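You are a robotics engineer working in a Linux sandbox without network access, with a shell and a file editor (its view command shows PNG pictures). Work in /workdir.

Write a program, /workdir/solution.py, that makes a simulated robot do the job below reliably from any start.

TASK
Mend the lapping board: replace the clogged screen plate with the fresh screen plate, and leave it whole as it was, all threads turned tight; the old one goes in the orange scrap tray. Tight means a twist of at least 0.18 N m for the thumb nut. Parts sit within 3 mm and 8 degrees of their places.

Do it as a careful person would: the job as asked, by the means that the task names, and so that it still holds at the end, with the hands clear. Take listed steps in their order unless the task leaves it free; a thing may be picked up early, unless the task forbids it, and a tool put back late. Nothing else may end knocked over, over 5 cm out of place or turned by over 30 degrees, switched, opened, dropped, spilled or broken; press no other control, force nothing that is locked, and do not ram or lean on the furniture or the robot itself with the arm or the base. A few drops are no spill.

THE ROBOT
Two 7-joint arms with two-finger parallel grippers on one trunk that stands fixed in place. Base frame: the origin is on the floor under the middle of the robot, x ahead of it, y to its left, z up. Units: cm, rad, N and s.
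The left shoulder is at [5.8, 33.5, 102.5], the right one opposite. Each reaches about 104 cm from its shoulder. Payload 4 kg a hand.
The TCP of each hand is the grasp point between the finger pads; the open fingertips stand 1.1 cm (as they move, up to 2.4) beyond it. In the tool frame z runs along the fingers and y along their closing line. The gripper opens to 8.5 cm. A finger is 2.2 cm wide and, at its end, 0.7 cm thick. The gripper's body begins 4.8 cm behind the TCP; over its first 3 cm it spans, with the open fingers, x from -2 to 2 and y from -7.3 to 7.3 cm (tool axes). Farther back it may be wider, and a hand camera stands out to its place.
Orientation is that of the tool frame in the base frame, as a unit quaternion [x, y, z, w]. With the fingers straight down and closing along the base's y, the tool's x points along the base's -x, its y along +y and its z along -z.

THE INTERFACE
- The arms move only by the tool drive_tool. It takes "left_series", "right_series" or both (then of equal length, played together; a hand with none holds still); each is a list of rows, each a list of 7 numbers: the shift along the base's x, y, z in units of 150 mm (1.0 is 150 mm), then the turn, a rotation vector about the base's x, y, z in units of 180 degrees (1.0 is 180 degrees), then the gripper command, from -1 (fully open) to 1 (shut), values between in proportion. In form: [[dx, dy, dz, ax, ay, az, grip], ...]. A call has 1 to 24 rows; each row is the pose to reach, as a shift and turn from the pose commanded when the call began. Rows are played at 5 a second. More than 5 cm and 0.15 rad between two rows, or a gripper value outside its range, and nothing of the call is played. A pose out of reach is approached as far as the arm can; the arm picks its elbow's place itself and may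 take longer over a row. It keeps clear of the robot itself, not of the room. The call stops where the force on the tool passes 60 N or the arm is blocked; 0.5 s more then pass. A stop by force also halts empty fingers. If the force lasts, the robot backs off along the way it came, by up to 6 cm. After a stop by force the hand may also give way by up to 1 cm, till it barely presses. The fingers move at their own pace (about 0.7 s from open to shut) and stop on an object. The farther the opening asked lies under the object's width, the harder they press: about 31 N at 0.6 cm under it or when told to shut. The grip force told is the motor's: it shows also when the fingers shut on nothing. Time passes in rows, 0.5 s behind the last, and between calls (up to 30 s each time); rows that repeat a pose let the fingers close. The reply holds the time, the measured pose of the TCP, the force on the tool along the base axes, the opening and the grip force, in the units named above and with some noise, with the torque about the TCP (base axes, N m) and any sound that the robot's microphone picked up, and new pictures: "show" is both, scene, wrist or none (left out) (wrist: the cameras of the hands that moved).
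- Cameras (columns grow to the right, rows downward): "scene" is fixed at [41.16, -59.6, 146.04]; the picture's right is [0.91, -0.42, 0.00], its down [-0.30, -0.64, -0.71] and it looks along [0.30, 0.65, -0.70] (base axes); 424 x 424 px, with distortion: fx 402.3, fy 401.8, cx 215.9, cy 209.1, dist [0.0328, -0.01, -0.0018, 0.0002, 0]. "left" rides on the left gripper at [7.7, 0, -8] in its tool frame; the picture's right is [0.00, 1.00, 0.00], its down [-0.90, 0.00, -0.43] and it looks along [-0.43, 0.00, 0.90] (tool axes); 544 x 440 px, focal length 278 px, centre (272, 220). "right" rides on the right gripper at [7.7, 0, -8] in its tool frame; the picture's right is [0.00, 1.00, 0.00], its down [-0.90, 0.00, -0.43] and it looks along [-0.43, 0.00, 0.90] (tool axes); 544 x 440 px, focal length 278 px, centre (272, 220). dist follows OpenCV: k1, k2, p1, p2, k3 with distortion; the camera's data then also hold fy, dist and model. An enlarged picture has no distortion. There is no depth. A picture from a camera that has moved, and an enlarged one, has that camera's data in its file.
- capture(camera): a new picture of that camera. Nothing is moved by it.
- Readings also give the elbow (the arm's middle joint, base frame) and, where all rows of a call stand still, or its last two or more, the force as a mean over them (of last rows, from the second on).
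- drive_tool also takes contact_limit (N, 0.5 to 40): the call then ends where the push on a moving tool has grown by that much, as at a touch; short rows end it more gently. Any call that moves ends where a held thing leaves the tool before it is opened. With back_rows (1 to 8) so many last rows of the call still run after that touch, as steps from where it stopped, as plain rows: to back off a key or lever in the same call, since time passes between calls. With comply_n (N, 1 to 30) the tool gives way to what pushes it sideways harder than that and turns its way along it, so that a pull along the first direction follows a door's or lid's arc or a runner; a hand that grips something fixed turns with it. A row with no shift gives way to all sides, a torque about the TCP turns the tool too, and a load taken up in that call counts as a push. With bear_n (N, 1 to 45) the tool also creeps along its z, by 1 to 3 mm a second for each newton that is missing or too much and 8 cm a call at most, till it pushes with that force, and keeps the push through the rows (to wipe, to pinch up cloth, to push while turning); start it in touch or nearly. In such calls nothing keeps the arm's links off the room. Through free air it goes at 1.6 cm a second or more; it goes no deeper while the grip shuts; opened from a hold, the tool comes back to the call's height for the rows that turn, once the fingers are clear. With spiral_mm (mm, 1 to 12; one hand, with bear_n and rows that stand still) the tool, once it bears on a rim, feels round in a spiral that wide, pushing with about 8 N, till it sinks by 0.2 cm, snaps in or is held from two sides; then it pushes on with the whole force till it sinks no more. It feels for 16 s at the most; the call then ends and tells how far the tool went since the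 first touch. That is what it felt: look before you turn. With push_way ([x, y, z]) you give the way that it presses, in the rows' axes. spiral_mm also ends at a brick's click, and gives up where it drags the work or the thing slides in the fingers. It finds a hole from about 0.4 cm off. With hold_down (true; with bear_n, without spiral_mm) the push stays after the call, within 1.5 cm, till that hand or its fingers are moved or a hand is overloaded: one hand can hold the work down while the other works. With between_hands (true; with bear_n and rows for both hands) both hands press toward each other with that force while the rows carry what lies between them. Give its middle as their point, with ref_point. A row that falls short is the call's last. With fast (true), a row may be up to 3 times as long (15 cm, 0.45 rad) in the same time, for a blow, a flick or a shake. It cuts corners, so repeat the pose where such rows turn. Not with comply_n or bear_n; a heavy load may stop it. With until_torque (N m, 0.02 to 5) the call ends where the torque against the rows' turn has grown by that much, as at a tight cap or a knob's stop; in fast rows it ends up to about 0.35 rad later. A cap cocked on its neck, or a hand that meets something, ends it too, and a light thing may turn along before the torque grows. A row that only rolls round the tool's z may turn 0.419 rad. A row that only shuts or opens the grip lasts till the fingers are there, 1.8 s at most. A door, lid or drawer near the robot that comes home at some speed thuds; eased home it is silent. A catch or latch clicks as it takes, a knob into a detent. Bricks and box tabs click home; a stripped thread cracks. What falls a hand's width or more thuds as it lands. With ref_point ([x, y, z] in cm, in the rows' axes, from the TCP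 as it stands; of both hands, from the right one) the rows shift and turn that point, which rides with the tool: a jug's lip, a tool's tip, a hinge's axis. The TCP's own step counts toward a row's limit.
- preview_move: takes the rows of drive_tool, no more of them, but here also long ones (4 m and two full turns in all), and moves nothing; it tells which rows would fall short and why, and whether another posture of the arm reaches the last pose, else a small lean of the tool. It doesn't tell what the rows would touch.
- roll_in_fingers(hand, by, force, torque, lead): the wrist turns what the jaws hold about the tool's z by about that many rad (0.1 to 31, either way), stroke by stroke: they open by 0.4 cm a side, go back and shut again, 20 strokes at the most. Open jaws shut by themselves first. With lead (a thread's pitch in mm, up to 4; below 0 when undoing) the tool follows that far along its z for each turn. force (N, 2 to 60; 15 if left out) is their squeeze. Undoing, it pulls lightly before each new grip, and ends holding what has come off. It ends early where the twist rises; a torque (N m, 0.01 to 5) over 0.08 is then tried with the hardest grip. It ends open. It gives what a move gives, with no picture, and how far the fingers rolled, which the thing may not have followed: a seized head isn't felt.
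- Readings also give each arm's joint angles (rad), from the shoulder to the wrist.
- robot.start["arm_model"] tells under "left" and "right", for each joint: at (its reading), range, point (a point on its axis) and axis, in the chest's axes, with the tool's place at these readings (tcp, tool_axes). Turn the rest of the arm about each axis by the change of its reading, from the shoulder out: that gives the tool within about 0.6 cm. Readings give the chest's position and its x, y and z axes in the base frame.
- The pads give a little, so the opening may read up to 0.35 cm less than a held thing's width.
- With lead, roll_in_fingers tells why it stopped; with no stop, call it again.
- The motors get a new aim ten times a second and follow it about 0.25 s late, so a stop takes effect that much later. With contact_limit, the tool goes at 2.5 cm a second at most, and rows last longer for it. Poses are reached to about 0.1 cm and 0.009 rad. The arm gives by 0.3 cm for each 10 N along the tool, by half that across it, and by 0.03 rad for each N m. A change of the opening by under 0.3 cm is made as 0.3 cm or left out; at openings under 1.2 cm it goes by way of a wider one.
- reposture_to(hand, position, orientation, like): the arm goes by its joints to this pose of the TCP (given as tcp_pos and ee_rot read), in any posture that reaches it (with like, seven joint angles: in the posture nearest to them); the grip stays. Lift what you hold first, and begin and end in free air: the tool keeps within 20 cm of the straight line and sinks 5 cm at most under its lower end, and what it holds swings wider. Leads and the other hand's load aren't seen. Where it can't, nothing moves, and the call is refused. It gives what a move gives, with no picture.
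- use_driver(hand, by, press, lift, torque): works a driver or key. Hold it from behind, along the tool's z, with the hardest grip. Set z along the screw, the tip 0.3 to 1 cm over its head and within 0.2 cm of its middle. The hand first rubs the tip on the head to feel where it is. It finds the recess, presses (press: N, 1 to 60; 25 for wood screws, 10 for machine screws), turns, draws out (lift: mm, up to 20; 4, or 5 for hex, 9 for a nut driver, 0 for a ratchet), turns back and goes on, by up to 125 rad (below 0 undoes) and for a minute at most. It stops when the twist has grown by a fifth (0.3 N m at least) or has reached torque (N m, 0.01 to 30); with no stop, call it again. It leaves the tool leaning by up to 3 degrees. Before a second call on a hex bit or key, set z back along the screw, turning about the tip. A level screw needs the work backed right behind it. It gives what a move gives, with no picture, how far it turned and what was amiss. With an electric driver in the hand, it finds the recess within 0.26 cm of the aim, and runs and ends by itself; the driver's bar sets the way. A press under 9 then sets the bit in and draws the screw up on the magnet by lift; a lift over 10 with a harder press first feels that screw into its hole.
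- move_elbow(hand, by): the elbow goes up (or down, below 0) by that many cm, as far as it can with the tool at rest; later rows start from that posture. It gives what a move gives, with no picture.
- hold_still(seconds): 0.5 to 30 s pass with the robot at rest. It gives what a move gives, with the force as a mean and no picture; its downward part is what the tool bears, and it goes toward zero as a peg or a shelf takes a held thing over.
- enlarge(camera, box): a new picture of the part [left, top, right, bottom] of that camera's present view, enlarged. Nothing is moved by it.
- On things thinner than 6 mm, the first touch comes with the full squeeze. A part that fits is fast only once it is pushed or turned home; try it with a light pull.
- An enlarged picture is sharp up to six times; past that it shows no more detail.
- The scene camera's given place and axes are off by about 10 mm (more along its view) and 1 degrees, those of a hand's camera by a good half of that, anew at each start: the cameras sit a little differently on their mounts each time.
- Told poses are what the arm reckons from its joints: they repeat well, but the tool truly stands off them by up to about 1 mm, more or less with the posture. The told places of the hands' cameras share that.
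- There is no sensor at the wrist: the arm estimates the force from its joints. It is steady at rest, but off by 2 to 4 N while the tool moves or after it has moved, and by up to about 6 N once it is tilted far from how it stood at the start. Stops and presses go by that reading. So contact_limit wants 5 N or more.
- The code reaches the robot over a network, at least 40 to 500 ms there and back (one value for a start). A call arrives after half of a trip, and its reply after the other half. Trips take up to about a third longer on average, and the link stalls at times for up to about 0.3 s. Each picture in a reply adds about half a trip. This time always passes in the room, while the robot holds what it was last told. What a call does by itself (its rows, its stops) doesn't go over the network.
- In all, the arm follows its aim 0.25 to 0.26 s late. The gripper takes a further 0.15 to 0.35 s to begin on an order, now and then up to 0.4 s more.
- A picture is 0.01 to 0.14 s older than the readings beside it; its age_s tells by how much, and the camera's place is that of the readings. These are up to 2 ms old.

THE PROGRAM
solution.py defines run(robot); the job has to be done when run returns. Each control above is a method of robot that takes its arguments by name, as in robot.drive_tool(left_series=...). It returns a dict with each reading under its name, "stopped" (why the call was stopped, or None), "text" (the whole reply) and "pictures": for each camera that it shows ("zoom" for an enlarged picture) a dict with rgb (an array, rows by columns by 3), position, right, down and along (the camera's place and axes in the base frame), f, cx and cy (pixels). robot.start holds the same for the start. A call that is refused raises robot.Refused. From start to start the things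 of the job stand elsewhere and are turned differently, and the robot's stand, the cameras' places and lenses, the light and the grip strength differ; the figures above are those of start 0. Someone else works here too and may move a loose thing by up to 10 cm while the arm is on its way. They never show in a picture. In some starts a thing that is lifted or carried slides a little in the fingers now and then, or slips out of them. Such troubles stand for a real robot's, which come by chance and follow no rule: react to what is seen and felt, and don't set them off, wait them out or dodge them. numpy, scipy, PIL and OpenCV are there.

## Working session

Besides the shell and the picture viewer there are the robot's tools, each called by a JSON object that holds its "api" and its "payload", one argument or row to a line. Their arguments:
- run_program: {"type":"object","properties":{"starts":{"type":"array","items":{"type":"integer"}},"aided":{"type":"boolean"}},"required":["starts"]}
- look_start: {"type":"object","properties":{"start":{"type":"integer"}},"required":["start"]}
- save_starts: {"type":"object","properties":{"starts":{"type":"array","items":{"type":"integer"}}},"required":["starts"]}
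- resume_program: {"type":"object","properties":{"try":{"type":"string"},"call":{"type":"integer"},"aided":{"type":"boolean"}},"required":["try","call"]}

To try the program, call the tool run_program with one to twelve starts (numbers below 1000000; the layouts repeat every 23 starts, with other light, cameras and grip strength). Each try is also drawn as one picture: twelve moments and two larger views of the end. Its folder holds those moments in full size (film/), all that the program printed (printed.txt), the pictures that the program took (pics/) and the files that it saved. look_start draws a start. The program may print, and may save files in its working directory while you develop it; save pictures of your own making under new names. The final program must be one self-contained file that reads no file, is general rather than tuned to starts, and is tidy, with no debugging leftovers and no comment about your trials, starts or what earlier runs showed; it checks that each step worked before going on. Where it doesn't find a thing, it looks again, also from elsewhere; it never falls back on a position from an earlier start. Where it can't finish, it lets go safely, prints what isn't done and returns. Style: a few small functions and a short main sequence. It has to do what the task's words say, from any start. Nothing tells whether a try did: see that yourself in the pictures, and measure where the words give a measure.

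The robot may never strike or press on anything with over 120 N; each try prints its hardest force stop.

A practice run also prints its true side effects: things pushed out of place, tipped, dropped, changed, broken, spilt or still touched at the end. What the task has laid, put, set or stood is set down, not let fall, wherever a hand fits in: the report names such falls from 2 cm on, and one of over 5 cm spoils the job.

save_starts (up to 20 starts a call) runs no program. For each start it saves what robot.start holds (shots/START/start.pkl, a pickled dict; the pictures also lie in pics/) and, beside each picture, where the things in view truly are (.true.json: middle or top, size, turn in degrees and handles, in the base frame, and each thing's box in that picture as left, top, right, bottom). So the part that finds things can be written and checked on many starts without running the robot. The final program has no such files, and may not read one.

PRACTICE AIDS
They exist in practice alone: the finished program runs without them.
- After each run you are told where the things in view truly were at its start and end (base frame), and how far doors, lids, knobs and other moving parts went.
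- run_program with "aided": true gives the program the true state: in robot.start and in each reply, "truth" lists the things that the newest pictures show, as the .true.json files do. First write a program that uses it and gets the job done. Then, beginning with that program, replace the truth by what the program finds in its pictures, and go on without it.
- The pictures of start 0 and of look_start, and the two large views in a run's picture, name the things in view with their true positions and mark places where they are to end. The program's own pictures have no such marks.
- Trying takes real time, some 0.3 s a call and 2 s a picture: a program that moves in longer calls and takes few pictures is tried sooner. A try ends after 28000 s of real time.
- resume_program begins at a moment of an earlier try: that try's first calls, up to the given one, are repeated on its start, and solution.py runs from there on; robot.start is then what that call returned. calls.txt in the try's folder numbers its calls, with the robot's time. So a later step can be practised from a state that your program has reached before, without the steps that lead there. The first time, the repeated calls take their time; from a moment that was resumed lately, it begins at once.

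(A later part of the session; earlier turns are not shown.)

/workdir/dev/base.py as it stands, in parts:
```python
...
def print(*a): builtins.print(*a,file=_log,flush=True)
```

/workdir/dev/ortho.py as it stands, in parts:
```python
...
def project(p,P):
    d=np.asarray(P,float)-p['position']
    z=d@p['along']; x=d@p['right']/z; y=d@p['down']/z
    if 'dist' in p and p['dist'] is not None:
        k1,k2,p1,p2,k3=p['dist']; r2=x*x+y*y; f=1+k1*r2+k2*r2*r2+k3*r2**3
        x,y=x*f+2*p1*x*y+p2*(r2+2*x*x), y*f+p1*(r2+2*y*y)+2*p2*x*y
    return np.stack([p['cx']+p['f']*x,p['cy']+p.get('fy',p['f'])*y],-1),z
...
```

View /workdir/m.png

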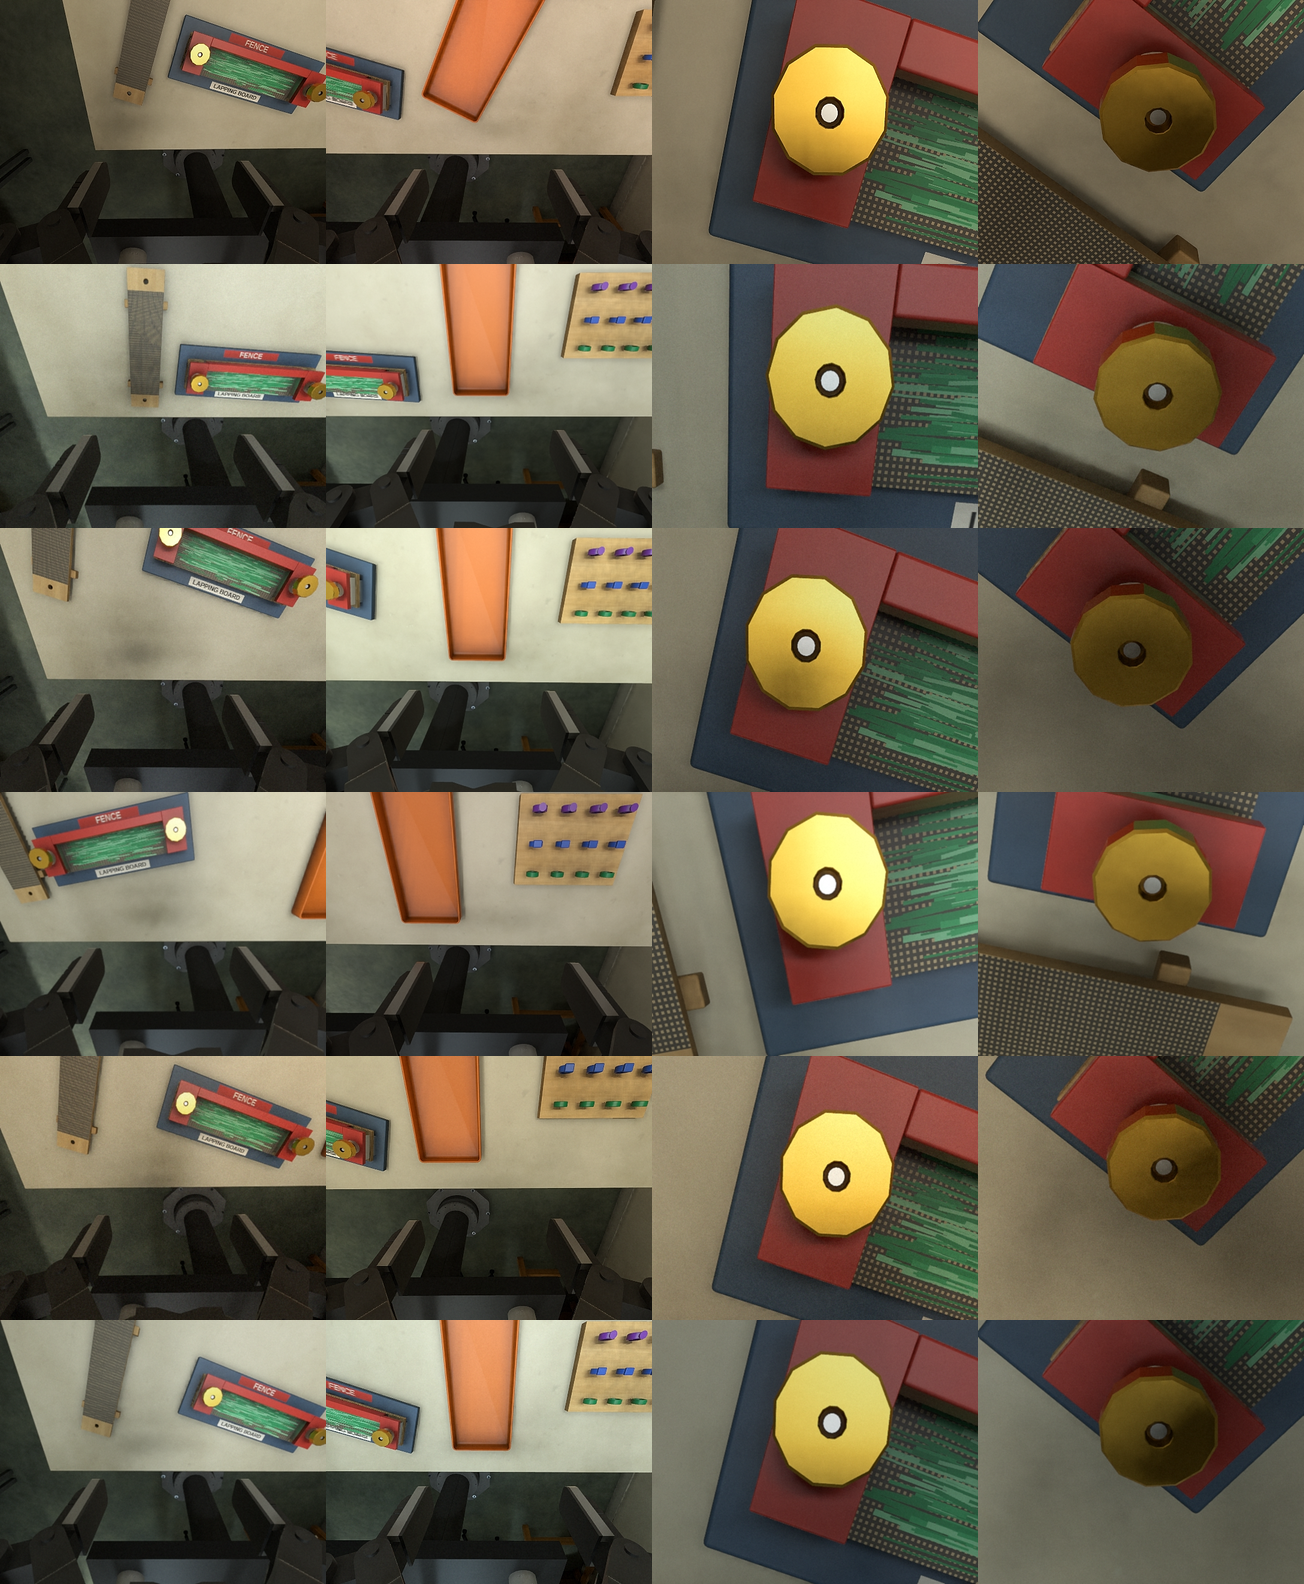

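```bash
cd /workdir; mkdir -p src; cat > src/a_geom.py <<'E'
"""Replace the screen plate of the lapping board.

Lengths are in cm and angles in rad. A pose is a 4x4 matrix in the base frame. The frame of a part
lies in its top face; the board's x runs from stud to stud and its y points to the fence side.
"""
from dataclasses import dataclass, field
from itertools import product

import cv2
import numpy as np
from scipy.optimize import least_squares
from scipy.spatial.transform import Rotation

PI = np.pi
UP = np.array([0.0, 0.0, 1.0])


class Trouble(Exception):
    """A step could not be finished."""


# ---------------------------------------------------------------- poses

def pose(xyz=(0, 0, 0), yaw=0.0, pitch=0.0, roll=0.0):
    m = np.eye(4)
    m[:3, :3] = Rotation.from_euler("ZYX", [yaw, pitch, roll]).as_matrix()
    m[:3, 3] = xyz
    return m


def twist(v):
    """Poses for rows of a shift and a rotation vector."""
    v = np.asarray(v, float)
    m = np.zeros(v.shape[:-1] + (4, 4))
    m[..., :3, :3] = Rotation.from_rotvec(v[..., 3:]).as_matrix()
    m[..., :3, 3] = v[..., :3]
    m[..., 3, 3] = 1
    return m


def apply(m, points):
    return np.asarray(points, float) @ np.swapaxes(m[..., :3, :3], -1, -2) + (m[:3, 3] if m.ndim == 2 else m[:, None, :3, 3])


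def shifted(m, by):
    return pose(by) @ m


def yaw_of(m):
    return np.arctan2(m[1, 0], m[0, 0])


def tilt_of(m):
    return np.arccos(np.clip(abs(m[2, 2]), 0, 1))


def wrap(angle, period=2 * PI):
    return (angle + period / 2) % period - period / 2


def apart(a, b):
    """Distance between two poses as seen from above."""
    return np.linalg.norm(a[:2, 3] - b[:2, 3])


inv = np.linalg.inv

E
cat > src/c_vision.py <<'E'

# ---------------------------------------------------------------- seeing

class View:
    """A picture with the pose of its camera. Whatever lies behind one of the boxes is left out of fits."""

    def __init__(self, picture, correction, boxes=()):
        self.told = np.eye(4)
        self.told[:3] = np.column_stack([picture[k] for k in ("right", "down", "along", "position")])
        self.camera = self.told @ correction
        self.focal, self.centre = picture["f"], np.array([picture["cx"], picture["cy"]]) - 0.5
        self.rgb = picture["rgb"]
        self.tone = cv2.GaussianBlur(np.log(self.rgb.astype(np.float32) + 16), (0, 0), 0.9)
        self.boxes = list(boxes)

    def project(self, points):
        p = (points - self.camera[:3, 3]) @ self.camera[:3, :3]
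        return self.centre + self.focal * p[..., :2] / np.maximum(p[..., 2:], 0.1)

    def inside(self, pixels, margin=3):
        return np.all((pixels > margin) & (pixels < np.array(self.rgb.shape[1::-1]) - 1 - margin), axis=-1)

    def clear(self, points):
        """Which points are not behind a box; a box is a pose with its lowest and highest corner."""
        free = np.ones(points.shape[:-1], bool)
        for frame, low, high in self.boxes:
            eye = apply(inv(frame), self.camera[:3, 3])
            ray = apply(inv(frame), points) - eye + 1e-9
            a, b = (low - eye) / ray, (high - eye) / ray
            free &= np.minimum(a, b).max(-1).clip(0) > np.maximum(a, b).min(-1).clip(max=0.995)
        return free

    def shown(self, edges, at):
        """The edge samples of a thing at this pose that face the camera and are not hidden."""
        points = apply(at, edges[:, :3])
        facing = np.sum(edges[:, 6:] @ at[:3, :3].T * (self.camera[:3, 3] - points), axis=1) >= 0
        return edges[facing & self.clear(points)]

    def trace(self, edges, at):
        """Pixels and unit normals of edge samples."""
        pixels = self.project(apply(at, edges[:, :3]))
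        along = self.project(apply(at, edges[:, :3] + 0.01 * edges[:, 3:6])) - pixels
        along /= np.linalg.norm(along, axis=-1, keepdims=True) + 1e-12
        return pixels, along[..., ::-1] * [1, -1]


def sample(image, pixels, border=cv2.BORDER_REPLICATE):
    pixels = pixels.astype(np.float32)
    return cv2.remap(image, pixels[..., 0], pixels[..., 1], cv2.INTER_LINEAR, borderMode=border)


def edge_directions(tone, blur):
    """The doubled angle of the edges near each pixel, as a vector that is short where there is no clear edge."""
    gx, gy = (cv2.Sobel(tone, cv2.CV_32F, *d, scale=1 / 8) for d in ((1, 0), (0, 1)))
    xx, yy, xy = ((a * b).sum(-1) for a, b in ((gx, gx), (gy, gy), (gx, gy)))
    strength = xx + yy + 3 * np.median(xx + yy) + 1e-4
    return cv2.GaussianBlur(np.dstack([xx - yy, 2 * xy]) / strength[..., None], (0, 0), blur)


def pixel_motion(view, edges, at):
    """How far each edge sample moves across itself for a unit step along or about each axis of the thing."""
    pixels, normals = view.trace(edges, at)
    moved = view.project(apply(at @ twist(1e-3 * np.eye(6)), edges[:, :3]))
    return np.sum((moved - pixels) * normals, axis=-1).T / 1e-3


def rough_poses(view, edges, guess, span, count=3):
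    """The best few of a grid of poses within the span, and the grid's step in pixels."""
    reach = span * np.sqrt(np.mean(pixel_motion(view, edges, guess) ** 2, axis=0))
    step = 2.0
    while np.prod(2 * np.round(reach / step) + 1) > 20000:
        step *= 1.15
    counts = np.round(reach / step).astype(int)
    grid = np.array(list(product(*(range(-n, n + 1) for n in counts))))
    poses = guess @ twist(grid * span / np.maximum(counts, 1))
    pixels, normals = view.trace(edges[::len(edges) // 130 + 1], poses)
    found = sample(edge_directions(view.tone, 0.7 * step), pixels, cv2.BORDER_CONSTANT)
    score = np.mean(found[..., 0] * (2 * normals[..., 0] ** 2 - 1) + found[..., 1] * 2 * normals.prod(-1), axis=1)
    best = []
    for _ in range(min(count, len(grid))):
        best.append(np.argmax(score))
        score[np.abs(grid - grid[best[-1]]).max(axis=1) <= 1] = -1
    return poses[best], step


def edge_offsets(view, pixels, normals, width):
    """For each sample the way in pixels to the clearest edge nearby, and how clear that edge is (0 to 1)."""
    ways = np.arange(-np.ceil(width) - 2, np.ceil(width) + 2.5)
    line = pixels[:, None] + ways[:, None] * normals[:, None]
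    profile = np.mean([sample(view.tone, line + k * normals[:, None, ::-1] * [1, -1]) for k in (-2, -1, 0, 1, 2)], axis=0)
    slope = np.linalg.norm(profile[:, 2:] - profile[:, :-2], axis=-1)
    left, peak, right = slope[:, :-2], slope[:, 1:-1], slope[:, 2:]
    clarity = ((peak >= left) & (peak > right)) * peak ** 2 / (peak ** 2 + 0.05 ** 2)
    pick = np.arange(len(pixels)), np.argmax(np.sqrt(clarity * peak) * np.exp(-(ways[2:-2] / width) ** 2), axis=1)
    between = 0.5 * (right - left) / (2 * peak - left - right).clip(1e-6)
    return ways[2:-2][pick[1]] + between[pick].clip(-0.5, 0.5), clarity[pick] * view.inside(pixels)


def refine(view, edges, start, guess, span, step):
    """Pull the outline onto the edges of the picture; gives the pose and the share of the outline that was found."""
    at, free = start, span > 0
    for width in np.geomspace(2 * step + 1, 2.0, 8):
        offsets, clarity = edge_offsets(view, *view.trace(edges, at), width)
        motion = pixel_motion(view, edges, at)[:, free]
        off = inv(guess) @ at
        off = np.r_[off[:3, 3], Rotation.from_matrix(off[:3, :3]).as_rotvec()][free]
        change = np.zeros(6)
        for _ in range(3):
            weight = clarity / (1 + ((offsets - motion @ change[free]) / (0.5 * width)) ** 2) ** 2 * 20 / len(edges)
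            prior = 1 / span[free] ** 2
            change[free] = np.linalg.solve(motion.T * weight @ motion + np.diag(prior), motion.T @ (weight * offsets) - prior * off)
        at = at @ twist(change)
    pixels, normals = view.trace(edges, at)
    offsets, clarity = edge_offsets(view, pixels, normals, 2.0)
    return at, np.sum(clarity * np.exp(-(offsets / 1.5) ** 2)) / max(view.inside(pixels).sum(), 0.4 * len(edges))


def fit(view, edges, guess, span):
    """The pose near the guess whose outline matches the picture best, and how well (0 to 1).

    The span tells how far to search along and about the thing's own axes.
    """
    span = np.array(span, float)
    edges = view.shown(edges, guess)
    if len(edges) < 12 or view.inside(view.trace(edges, guess)[0]).sum() < 12:
        return guess, 0.0
    starts, step = rough_poses(view, edges, guess, span)
    return max((refine(view, edges, start, guess, span, step) for start in starts), key=lambda result: result[1])

E
cat > src/b_shapes.py <<'E'

def line(a, b, z, side=False, gap=0.25):
    """Edge samples (point, direction, normal); the lower edge of a side counts only while that side is seen."""
    a, b = np.array([*a, z], float), np.array([*b, z], float)
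    count = max(int(np.linalg.norm(b - a) / gap), 2)
    along = (b - a) / np.linalg.norm(b - a)
    points = a + np.outer((np.arange(count) + 0.5) / count, b - a)
    return np.hstack([points, np.tile(np.r_[along, side * np.cross(along, UP)], (count, 1))])


def oblong(x0, x1, y0, y1, z, side=False, gap=0.25):
    corners = [(x0, y0), (x1, y0), (x1, y1), (x0, y1)]
    return np.vstack([line(corners[i - 1], corners[i], z, side, gap) for i in range(4)])


def ring(radius, z, x=0.0, side=False, count=32):
    angle = np.arange(count) * 2 * PI / count
    out = np.column_stack([np.cos(angle), np.sin(angle), 0 * angle])
    return np.hstack([radius * out + [x, 0, z], np.cross(UP, out), side * out])

E
cat > dev/lib.py <<'E'
import glob,pickle,json
for f in sorted(glob.glob('/workdir/src/[a-c]_*.py')): exec(compile(open(f).read(),f,'exec'))
def load(fn):
    p,r,t=pickle.load(open(fn,'rb')); return p,r,t
def draw(view,edges,at,scale=1,col=(0,255,255),im=None):
    if im is None: im=cv2.resize(view.rgb,None,fx=scale,fy=scale,interpolation=cv2.INTER_CUBIC)
    px,_=view.trace(view.shown(edges,at),at)
    for u,v in px:
        if abs(u)<2000 and abs(v)<2000: cv2.circle(im,(int(((u+.5)*scale-.5)*16),int(((v+.5)*scale-.5)*16)),12,col,-1,cv2.LINE_AA,4)
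    return im
def sheet(ims,cols,fn='/workdir/m.png'):
    h=max(i.shape[0] for i in ims); w=max(i.shape[1] for i in ims)
    M=np.zeros((h*((len(ims)+cols-1)//cols),w*cols,3),np.uint8)
    for k,i in enumerate(ims): M[k//cols*h:k//cols*h+i.shape[0],k%cols*w:k%cols*w+i.shape[1]]=i
    cv2.imwrite(fn,M[...,::-1])
def things(t,name):
    t=t['things'] if isinstance(t,dict) else t
    return [x for x in t if x['name']==name]
E
cat > dev/t1.py <<'E'
exec(open('/workdir/dev/lib.py').read())
import time
NUT=np.vstack([ring(0.345,0),ring(1.33,0,count=48),ring(1.42,-0.1,side=True,count=48)])
def calib(obs,S,use):
    def res(x):
        r=[]
        for k in use:
            told,pc=obs[k]; c=told@twist(x[:6]); q=apply(inv(c),[x[6],x[7],81.3])
            r+=list((q[:2]-pc[:2]*q[2]/pc[2])/0.02)
        return np.r_[r,x[:3]/0.6,x[3:6]/0.012]
    s=least_squares(res,np.r_[np.zeros(6),S[:2]]); return s
ims=[]; out={}
for s in (0,8,12,13,15,19):
    obs=[]; dep=[]
    for k in range(8):
        p,r,t=load(f'/workdir/runs/011_start{s}/cal{k}.pkl')
        if k==0: S=np.array(sorted(things(load(f'/workdir/runs/011_start{s}/svL.pkl')[2],'thumb nut'),key=lambda t:t['centre'][1])[-1]['centre'])+[0,0,.8]
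        v=View(p,np.eye(4)); t0=time.time()
        at,sc=fit(v,NUT,pose(S),[1.5,1.5,1,0,0,0]); dep.append(round(sc,2))
        obs.append((v.told,apply(inv(v.told),at[:3,3])))
        if s in(0,12) and k in(0,3,5): ims.append(draw(v,NUT,at))
    sol=calib(obs,S,range(8)); x=sol.x; out[s]=x
    print(s,dep,round(time.time()-t0,2),'\n  ',np.round(x[:3],3),np.round(np.degrees(x[3:6]),2),np.round(x[6:]-S[:2],2),'rms',np.round(np.std(sol.fun[:-6])*.02,3))
    print('   depth ratio',[round(np.linalg.norm(pc)/np.linalg.norm(apply(inv(t@twist(x[:6])),[x[6],x[7],81.3])),3) for t,pc in obs])
    for use in ((0,1,2,6,7),(0,1,2,3,5),(1,2,3,5,6)):
        y=calib(obs,S,use).x-x; print('   ',use,np.round(y[:3],3),np.round(np.degrees(y[3:6]),2),np.round(y[6:],2))
pickle.dump(out,open('/workdir/dev/cal.pkl','wb'))
sheet(ims,3)
E
python3 dev/t1.py
```

```text
0 [np.float64(0.81), np.float64(0.73), np.float64(0.76), np.float64(0.63), np.float64(0.78), np.float64(0.63), np.float64(0.77), np.float64(0.6)] 0.26 
   [-0.591  0.201  0.134] [-0.51  0.24  0.35] [0.06 0.25] rms 0.008
   depth ratio [np.float64(0.999), np.float64(1.001), np.float64(0.998), np.float64(1.0), np.float64(1.0), np.float64(0.999), np.float64(1.001), np.float64(0.991)]
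    (0, 1, 2, 6, 7) [ 0.518 -0.174 -0.062] [-0.04 -0.07 -0.01] [ 0.17 -0.5 ]
    (0, 1, 2, 3, 5) [-0.001 -0.003 -0.015] [-0.03 -0.   -0.03] [0.   0.01]
    (1, 2, 3, 5, 6) [-0.007  0.023  0.018] [ 0.07  0.03 -0.06] [-0.    0.01]
8 [np.float64(0.72), np.float64(0.65), np.float64(0.71), np.float64(0.57), np.float64(0.7), np.float64(0.62), np.float64(0.71), np.float64(0.6)] 0.26 
   [-0.457 -0.112  1.167] [-0.18  0.83  0.02] [-0.19  0.1 ] rms 0.012
   depth ratio [np.float64(0.998), np.float64(1.003), np.float64(0.998), np.float64(0.991), np.float64(0.999), np.float64(0.998), np.float64(1.0), np.float64(0.998)]
    (0, 1, 2, 6, 7) [ 0.354 -0.332 -0.178] [0.01 0.06 0.06] [ 0.38 -0.37]
    (0, 1, 2, 3, 5) [0.031 0.04  0.055] [ 0.18 -0.12  0.01] [-0.  0.]
    (1, 2, 3, 5, 6) [-0.014  0.01   0.007] [ 0.06  0.08 -0.06] [-0.  0.]
12 [np.float64(0.76), np.float64(0.61), np.float64(0.73), np.float64(0.55), np.float64(0.73), np.float64(0.63), np.float64(0.72), np.float64(0.55)] 0.25 
   [0.22  0.049 0.652] [-0.22  0.27 -0.43] [-0.14  0.12] rms 0.011
   depth ratio [np.float64(1.0), np.float64(0.999), np.float64(0.999), np.float64(0.989), np.float64(0.997), np.float64(0.994), np.float64(0.997), np.float64(0.987)]
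    (0, 1, 2, 6, 7) [-0.368 -0.352 -0.165] [-0.02 -0.05 -0.04] [0.38 0.38]
    (0, 1, 2, 3, 5) [ 0.016 -0.    -0.03 ] [-0.04 -0.07  0.02] [ 0.01 -0.  ]
    (1, 2, 3, 5, 6) [-0.013  0.011 -0.024] [ 0.01  0.05 -0.04] [ 0.01 -0.  ]
13 [np.float64(0.71), np.float64(0.61), np.float64(0.69), np.float64(0.6), np.float64(0.67), np.float64(0.6), np.float64(0.68), np.float64(0.56)] 0.25 
   [-0.3    0.869  0.406] [-0.34  0.1   0.46] [-0.08 -0.19] rms 0.01
   depth ratio [np.float64(0.996), np.float64(0.995), np.float64(0.998), np.float64(0.985), np.float64(0.996), np.float64(0.997), np.float64(0.997), np.float64(0.987)]
    (0, 1, 2, 6, 7) [ 0.352 -0.794 -0.373] [-0.01 -0.02 -0.04] [ 0.88 -0.34]
    (0, 1, 2, 3, 5) [-0.006  0.016  0.025] [ 0.05  0.01 -0.03] [-0.  0.]
    (1, 2, 3, 5, 6) [ 0.028 -0.039 -0.048] [-0.19 -0.14  0.08] [-0. -0.]
15 [np.float64(0.74), np.float64(0.63), np.float64(0.72), np.float64(0.63), np.float64(0.72), np.float64(0.63), np.float64(0.71), np.float64(0.64)] 0.25 
   [-0.532  0.299 -0.254] [-0.34 -0.11  0.23] [0.03 0.11] rms 0.012
   depth ratio [np.float64(0.996), np.float64(0.987), np.float64(0.995), np.float64(0.998), np.float64(0.997), np.float64(0.993), np.float64(0.996), np.float64(0.987)]
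    (0, 1, 2, 6, 7) [ 0.537 -0.149 -0.059] [-0.04 -0.12 -0.02] [ 0.15 -0.5 ]
    (0, 1, 2, 3, 5) [-0.018  0.023  0.038] [ 0.09  0.05 -0.13] [-0.    0.01]
    (1, 2, 3, 5, 6) [ 0.047 -0.038 -0.025] [-0.16 -0.22  0.03] [-0.    0.01]
19 [np.float64(0.71), np.float64(0.67), np.float64(0.69), np.float64(0.65), np.float64(0.66), np.float64(0.6), np.float64(0.67), np.float64(0.61)] 0.25 
   [-0.487  0.423  0.41 ] [-0.07  0.08 -0.03] [-0.07  0.01] rms 0.007
   depth ratio [np.float64(0.998), np.float64(0.998), np.float64(1.0), np.float64(0.994), np.float64(0.999), np.float64(0.994), np.float64(1.004), np.float64(0.992)]
    (0, 1, 2, 6, 7) [ 0.535 -0.474 -0.23 ] [ 0.04  0.04 -0.01] [ 0.54 -0.54]
    (0, 1, 2, 3, 5) [0.002 0.014 0.009] [ 0.04 -0.01  0.01] [ 0. -0.]
    (1, 2, 3, 5, 6) [-0.001 -0.011 -0.027] [-0.06 -0.    0.03] [ 0. -0.]
```

```bash
cd /workdir && ls && ls dev src runs && cat src/*.py
```

```text
dev
m.png
m1.png
m2.png
pics
runs
shots
solution.py
src
start0
tr.py
dev:
base.py
cal.pkl
e1.py
e2.py
e3.py
e4.py
e5.py
e6.py
e7.py
e8.py
lib.py
mont.py
ortho.py
show.sh
t1.py

runs:
003_start0
004_start0
005_start0
006_start0
007_start10
007_start16
007_start21
007_start4
008_start0
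009_start0
010_start0
011_start0
011_start12
011_start13
011_start15
011_start19
011_start8

src:
a_geom.py
b_shapes.py
c_vision.py
"""Replace the screen plate of the lapping board.

Lengths are in cm and angles in rad. A pose is a 4x4 matrix in the base frame. The frame of a part
lies in its top face; the board's x runs from stud to stud and its y points to the fence side.
"""
from dataclasses import dataclass, field
from itertools import product

import cv2
import numpy as np
from scipy.optimize import least_squares
from scipy.spatial.transform import Rotation

PI = np.pi
UP = np.array([0.0, 0.0, 1.0])


class Trouble(Exception):
    """A step could not be finished."""


# ---------------------------------------------------------------- poses

def pose(xyz=(0, 0, 0), yaw=0.0, pitch=0.0, roll=0.0):
    m = np.eye(4)
    m[:3, :3] = Rotation.from_euler("ZYX", [yaw, pitch, roll]).as_matrix()
    m[:3, 3] = xyz
    return m


def twist(v):
    """Poses for rows of a shift and a rotation vector."""
    v = np.asarray(v, float)
    m = np.zeros(v.shape[:-1] + (4, 4))
    m[..., :3, :3] = Rotation.from_rotvec(v[..., 3:]).as_matrix()
    m[..., :3, 3] = v[..., :3]
    m[..., 3, 3] = 1
    return m


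def apply(m, points):
    return np.asarray(points, float) @ np.swapaxes(m[..., :3, :3], -1, -2) + (m[:3, 3] if m.ndim == 2 else m[:, None, :3, 3])


def shifted(m, by):
    return pose(by) @ m


def yaw_of(m):
    return np.arctan2(m[1, 0], m[0, 0])


def tilt_of(m):
    return np.arccos(np.clip(abs(m[2, 2]), 0, 1))


def wrap(angle, period=2 * PI):
    return (angle + period / 2) % period - period / 2


def apart(a, b):
    """Distance between two poses as seen from above."""
    return np.linalg.norm(a[:2, 3] - b[:2, 3])


inv = np.linalg.inv


def line(a, b, z, side=False, gap=0.25):
    """Edge samples (point, direction, normal); the lower edge of a side counts only while that side is seen."""
    a, b = np.array([*a, z], float), np.array([*b, z], float)
    count = max(int(np.linalg.norm(b - a) / gap), 2)
    along = (b - a) / np.linalg.norm(b - a)
    points = a + np.outer((np.arange(count) + 0.5) / count, b - a)
    return np.hstack([points, np.tile(np.r_[along, side * np.cross(along, UP)], (count, 1))])


def oblong(x0, x1, y0, y1, z, side=False, gap=0.25):
    corners = [(x0, y0), (x1, y0), (x1, y1), (x0, y1)]
    return np.vstack([line(corners[i - 1], corners[i], z, side, gap) for i in range(4)])


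def ring(radius, z, x=0.0, side=False, count=32):
    angle = np.arange(count) * 2 * PI / count
    out = np.column_stack([np.cos(angle), np.sin(angle), 0 * angle])
    return np.hstack([radius * out + [x, 0, z], np.cross(UP, out), side * out])


# ---------------------------------------------------------------- seeing

class View:
    """A picture with the pose of its camera. Whatever lies behind one of the boxes is left out of fits."""

    def __init__(self, picture, correction, boxes=()):
        self.told = np.eye(4)
        self.told[:3] = np.column_stack([picture[k] for k in ("right", "down", "along", "position")])
        self.camera = self.told @ correction
        self.focal, self.centre = picture["f"], np.array([picture["cx"], picture["cy"]]) - 0.5
        self.rgb = picture["rgb"]
        self.tone = cv2.GaussianBlur(np.log(self.rgb.astype(np.float32) + 16), (0, 0), 0.9)
        self.boxes = list(boxes)

    def project(self, points):
        p = (points - self.camera[:3, 3]) @ self.camera[:3, :3]
        return self.centre + self.focal * p[..., :2] / np.maximum(p[..., 2:], 0.1)

    def inside(self, pixels, margin=3):
        return np.all((pixels > margin) & (pixels < np.array(self.rgb.shape[1::-1]) - 1 - margin), axis=-1)

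    def clear(self, points):
        """Which points are not behind a box; a box is a pose with its lowest and highest corner."""
        free = np.ones(points.shape[:-1], bool)
        for frame, low, high in self.boxes:
            eye = apply(inv(frame), self.camera[:3, 3])
            ray = apply(inv(frame), points) - eye + 1e-9
            a, b = (low - eye) / ray, (high - eye) / ray
            free &= np.minimum(a, b).max(-1).clip(0) > np.maximum(a, b).min(-1).clip(max=0.995)
        return free

    def shown(self, edges, at):
        """The edge samples of a thing at this pose that face the camera and are not hidden."""
        points = apply(at, edges[:, :3])
        facing = np.sum(edges[:, 6:] @ at[:3, :3].T * (self.camera[:3, 3] - points), axis=1) >= 0
        return edges[facing & self.clear(points)]

    def trace(self, edges, at):
        """Pixels and unit normals of edge samples."""
        pixels = self.project(apply(at, edges[:, :3]))
        along = self.project(apply(at, edges[:, :3] + 0.01 * edges[:, 3:6])) - pixels
        along /= np.linalg.norm(along, axis=-1, keepdims=True) + 1e-12
        return pixels, along[..., ::-1] * [1, -1]


def sample(image, pixels, border=cv2.BORDER_REPLICATE):
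    pixels = pixels.astype(np.float32)
    return cv2.remap(image, pixels[..., 0], pixels[..., 1], cv2.INTER_LINEAR, borderMode=border)


def edge_directions(tone, blur):
    """The doubled angle of the edges near each pixel, as a vector that is short where there is no clear edge."""
    gx, gy = (cv2.Sobel(tone, cv2.CV_32F, *d, scale=1 / 8) for d in ((1, 0), (0, 1)))
    xx, yy, xy = ((a * b).sum(-1) for a, b in ((gx, gx), (gy, gy), (gx, gy)))
    strength = xx + yy + 3 * np.median(xx + yy) + 1e-4
    return cv2.GaussianBlur(np.dstack([xx - yy, 2 * xy]) / strength[..., None], (0, 0), blur)


def pixel_motion(view, edges, at):
    """How far each edge sample moves across itself for a unit step along or about each axis of the thing."""
    pixels, normals = view.trace(edges, at)
    moved = view.project(apply(at @ twist(1e-3 * np.eye(6)), edges[:, :3]))
    return np.sum((moved - pixels) * normals, axis=-1).T / 1e-3


def rough_poses(view, edges, guess, span, count=3):
    """The best few of a grid of poses within the span, and the grid's step in pixels."""
    reach = span * np.sqrt(np.mean(pixel_motion(view, edges, guess) ** 2, axis=0))
    step = 2.0
    while np.prod(2 * np.round(reach / step) + 1) > 20000:
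        step *= 1.15
    counts = np.round(reach / step).astype(int)
    grid = np.array(list(product(*(range(-n, n + 1) for n in counts))))
    poses = guess @ twist(grid * span / np.maximum(counts, 1))
    pixels, normals = view.trace(edges[::len(edges) // 130 + 1], poses)
    found = sample(edge_directions(view.tone, 0.7 * step), pixels, cv2.BORDER_CONSTANT)
    score = np.mean(found[..., 0] * (2 * normals[..., 0] ** 2 - 1) + found[..., 1] * 2 * normals.prod(-1), axis=1)
    best = []
    for _ in range(min(count, len(grid))):
        best.append(np.argmax(score))
        score[np.abs(grid - grid[best[-1]]).max(axis=1) <= 1] = -1
    return poses[best], step


def edge_offsets(view, pixels, normals, width):
    """For each sample the way in pixels to the clearest edge nearby, and how clear that edge is (0 to 1)."""
    ways = np.arange(-np.ceil(width) - 2, np.ceil(width) + 2.5)
    line = pixels[:, None] + ways[:, None] * normals[:, None]
    profile = np.mean([sample(view.tone, line + k * normals[:, None, ::-1] * [1, -1]) for k in (-2, -1, 0, 1, 2)], axis=0)
    slope = np.linalg.norm(profile[:, 2:] - profile[:, :-2], axis=-1)
    left, peak, right = slope[:, :-2], slope[:, 1:-1], slope[:, 2:]
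    clarity = ((peak >= left) & (peak > right)) * peak ** 2 / (peak ** 2 + 0.05 ** 2)
    pick = np.arange(len(pixels)), np.argmax(np.sqrt(clarity * peak) * np.exp(-(ways[2:-2] / width) ** 2), axis=1)
    between = 0.5 * (right - left) / (2 * peak - left - right).clip(1e-6)
    return ways[2:-2][pick[1]] + between[pick].clip(-0.5, 0.5), clarity[pick] * view.inside(pixels)


def refine(view, edges, start, guess, span, step):
    """Pull the outline onto the edges of the picture; gives the pose and the share of the outline that was found."""
    at, free = start, span > 0
    for width in np.geomspace(2 * step + 1, 2.0, 8):
        offsets, clarity = edge_offsets(view, *view.trace(edges, at), width)
        motion = pixel_motion(view, edges, at)[:, free]
        off = inv(guess) @ at
        off = np.r_[off[:3, 3], Rotation.from_matrix(off[:3, :3]).as_rotvec()][free]
        change = np.zeros(6)
        for _ in range(3):
            weight = clarity / (1 + ((offsets - motion @ change[free]) / (0.5 * width)) ** 2) ** 2 * 20 / len(edges)
            prior = 1 / span[free] ** 2
            change[free] = np.linalg.solve(motion.T * weight @ motion + np.diag(prior), motion.T @ (weight * offsets) - prior * off)
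        at = at @ twist(change)
    pixels, normals = view.trace(edges, at)
    offsets, clarity = edge_offsets(view, pixels, normals, 2.0)
    return at, np.sum(clarity * np.exp(-(offsets / 1.5) ** 2)) / max(view.inside(pixels).sum(), 0.4 * len(edges))


def fit(view, edges, guess, span):
    """The pose near the guess whose outline matches the picture best, and how well (0 to 1).

    The span tells how far to search along and about the thing's own axes.
    """
    span = np.array(span, float)
    edges = view.shown(edges, guess)
    if len(edges) < 12 or view.inside(view.trace(edges, guess)[0]).sum() < 12:
        return guess, 0.0
    starts, step = rough_poses(view, edges, guess, span)
    return max((refine(view, edges, start, guess, span, step) for start in starts), key=lambda result: result[1])
```

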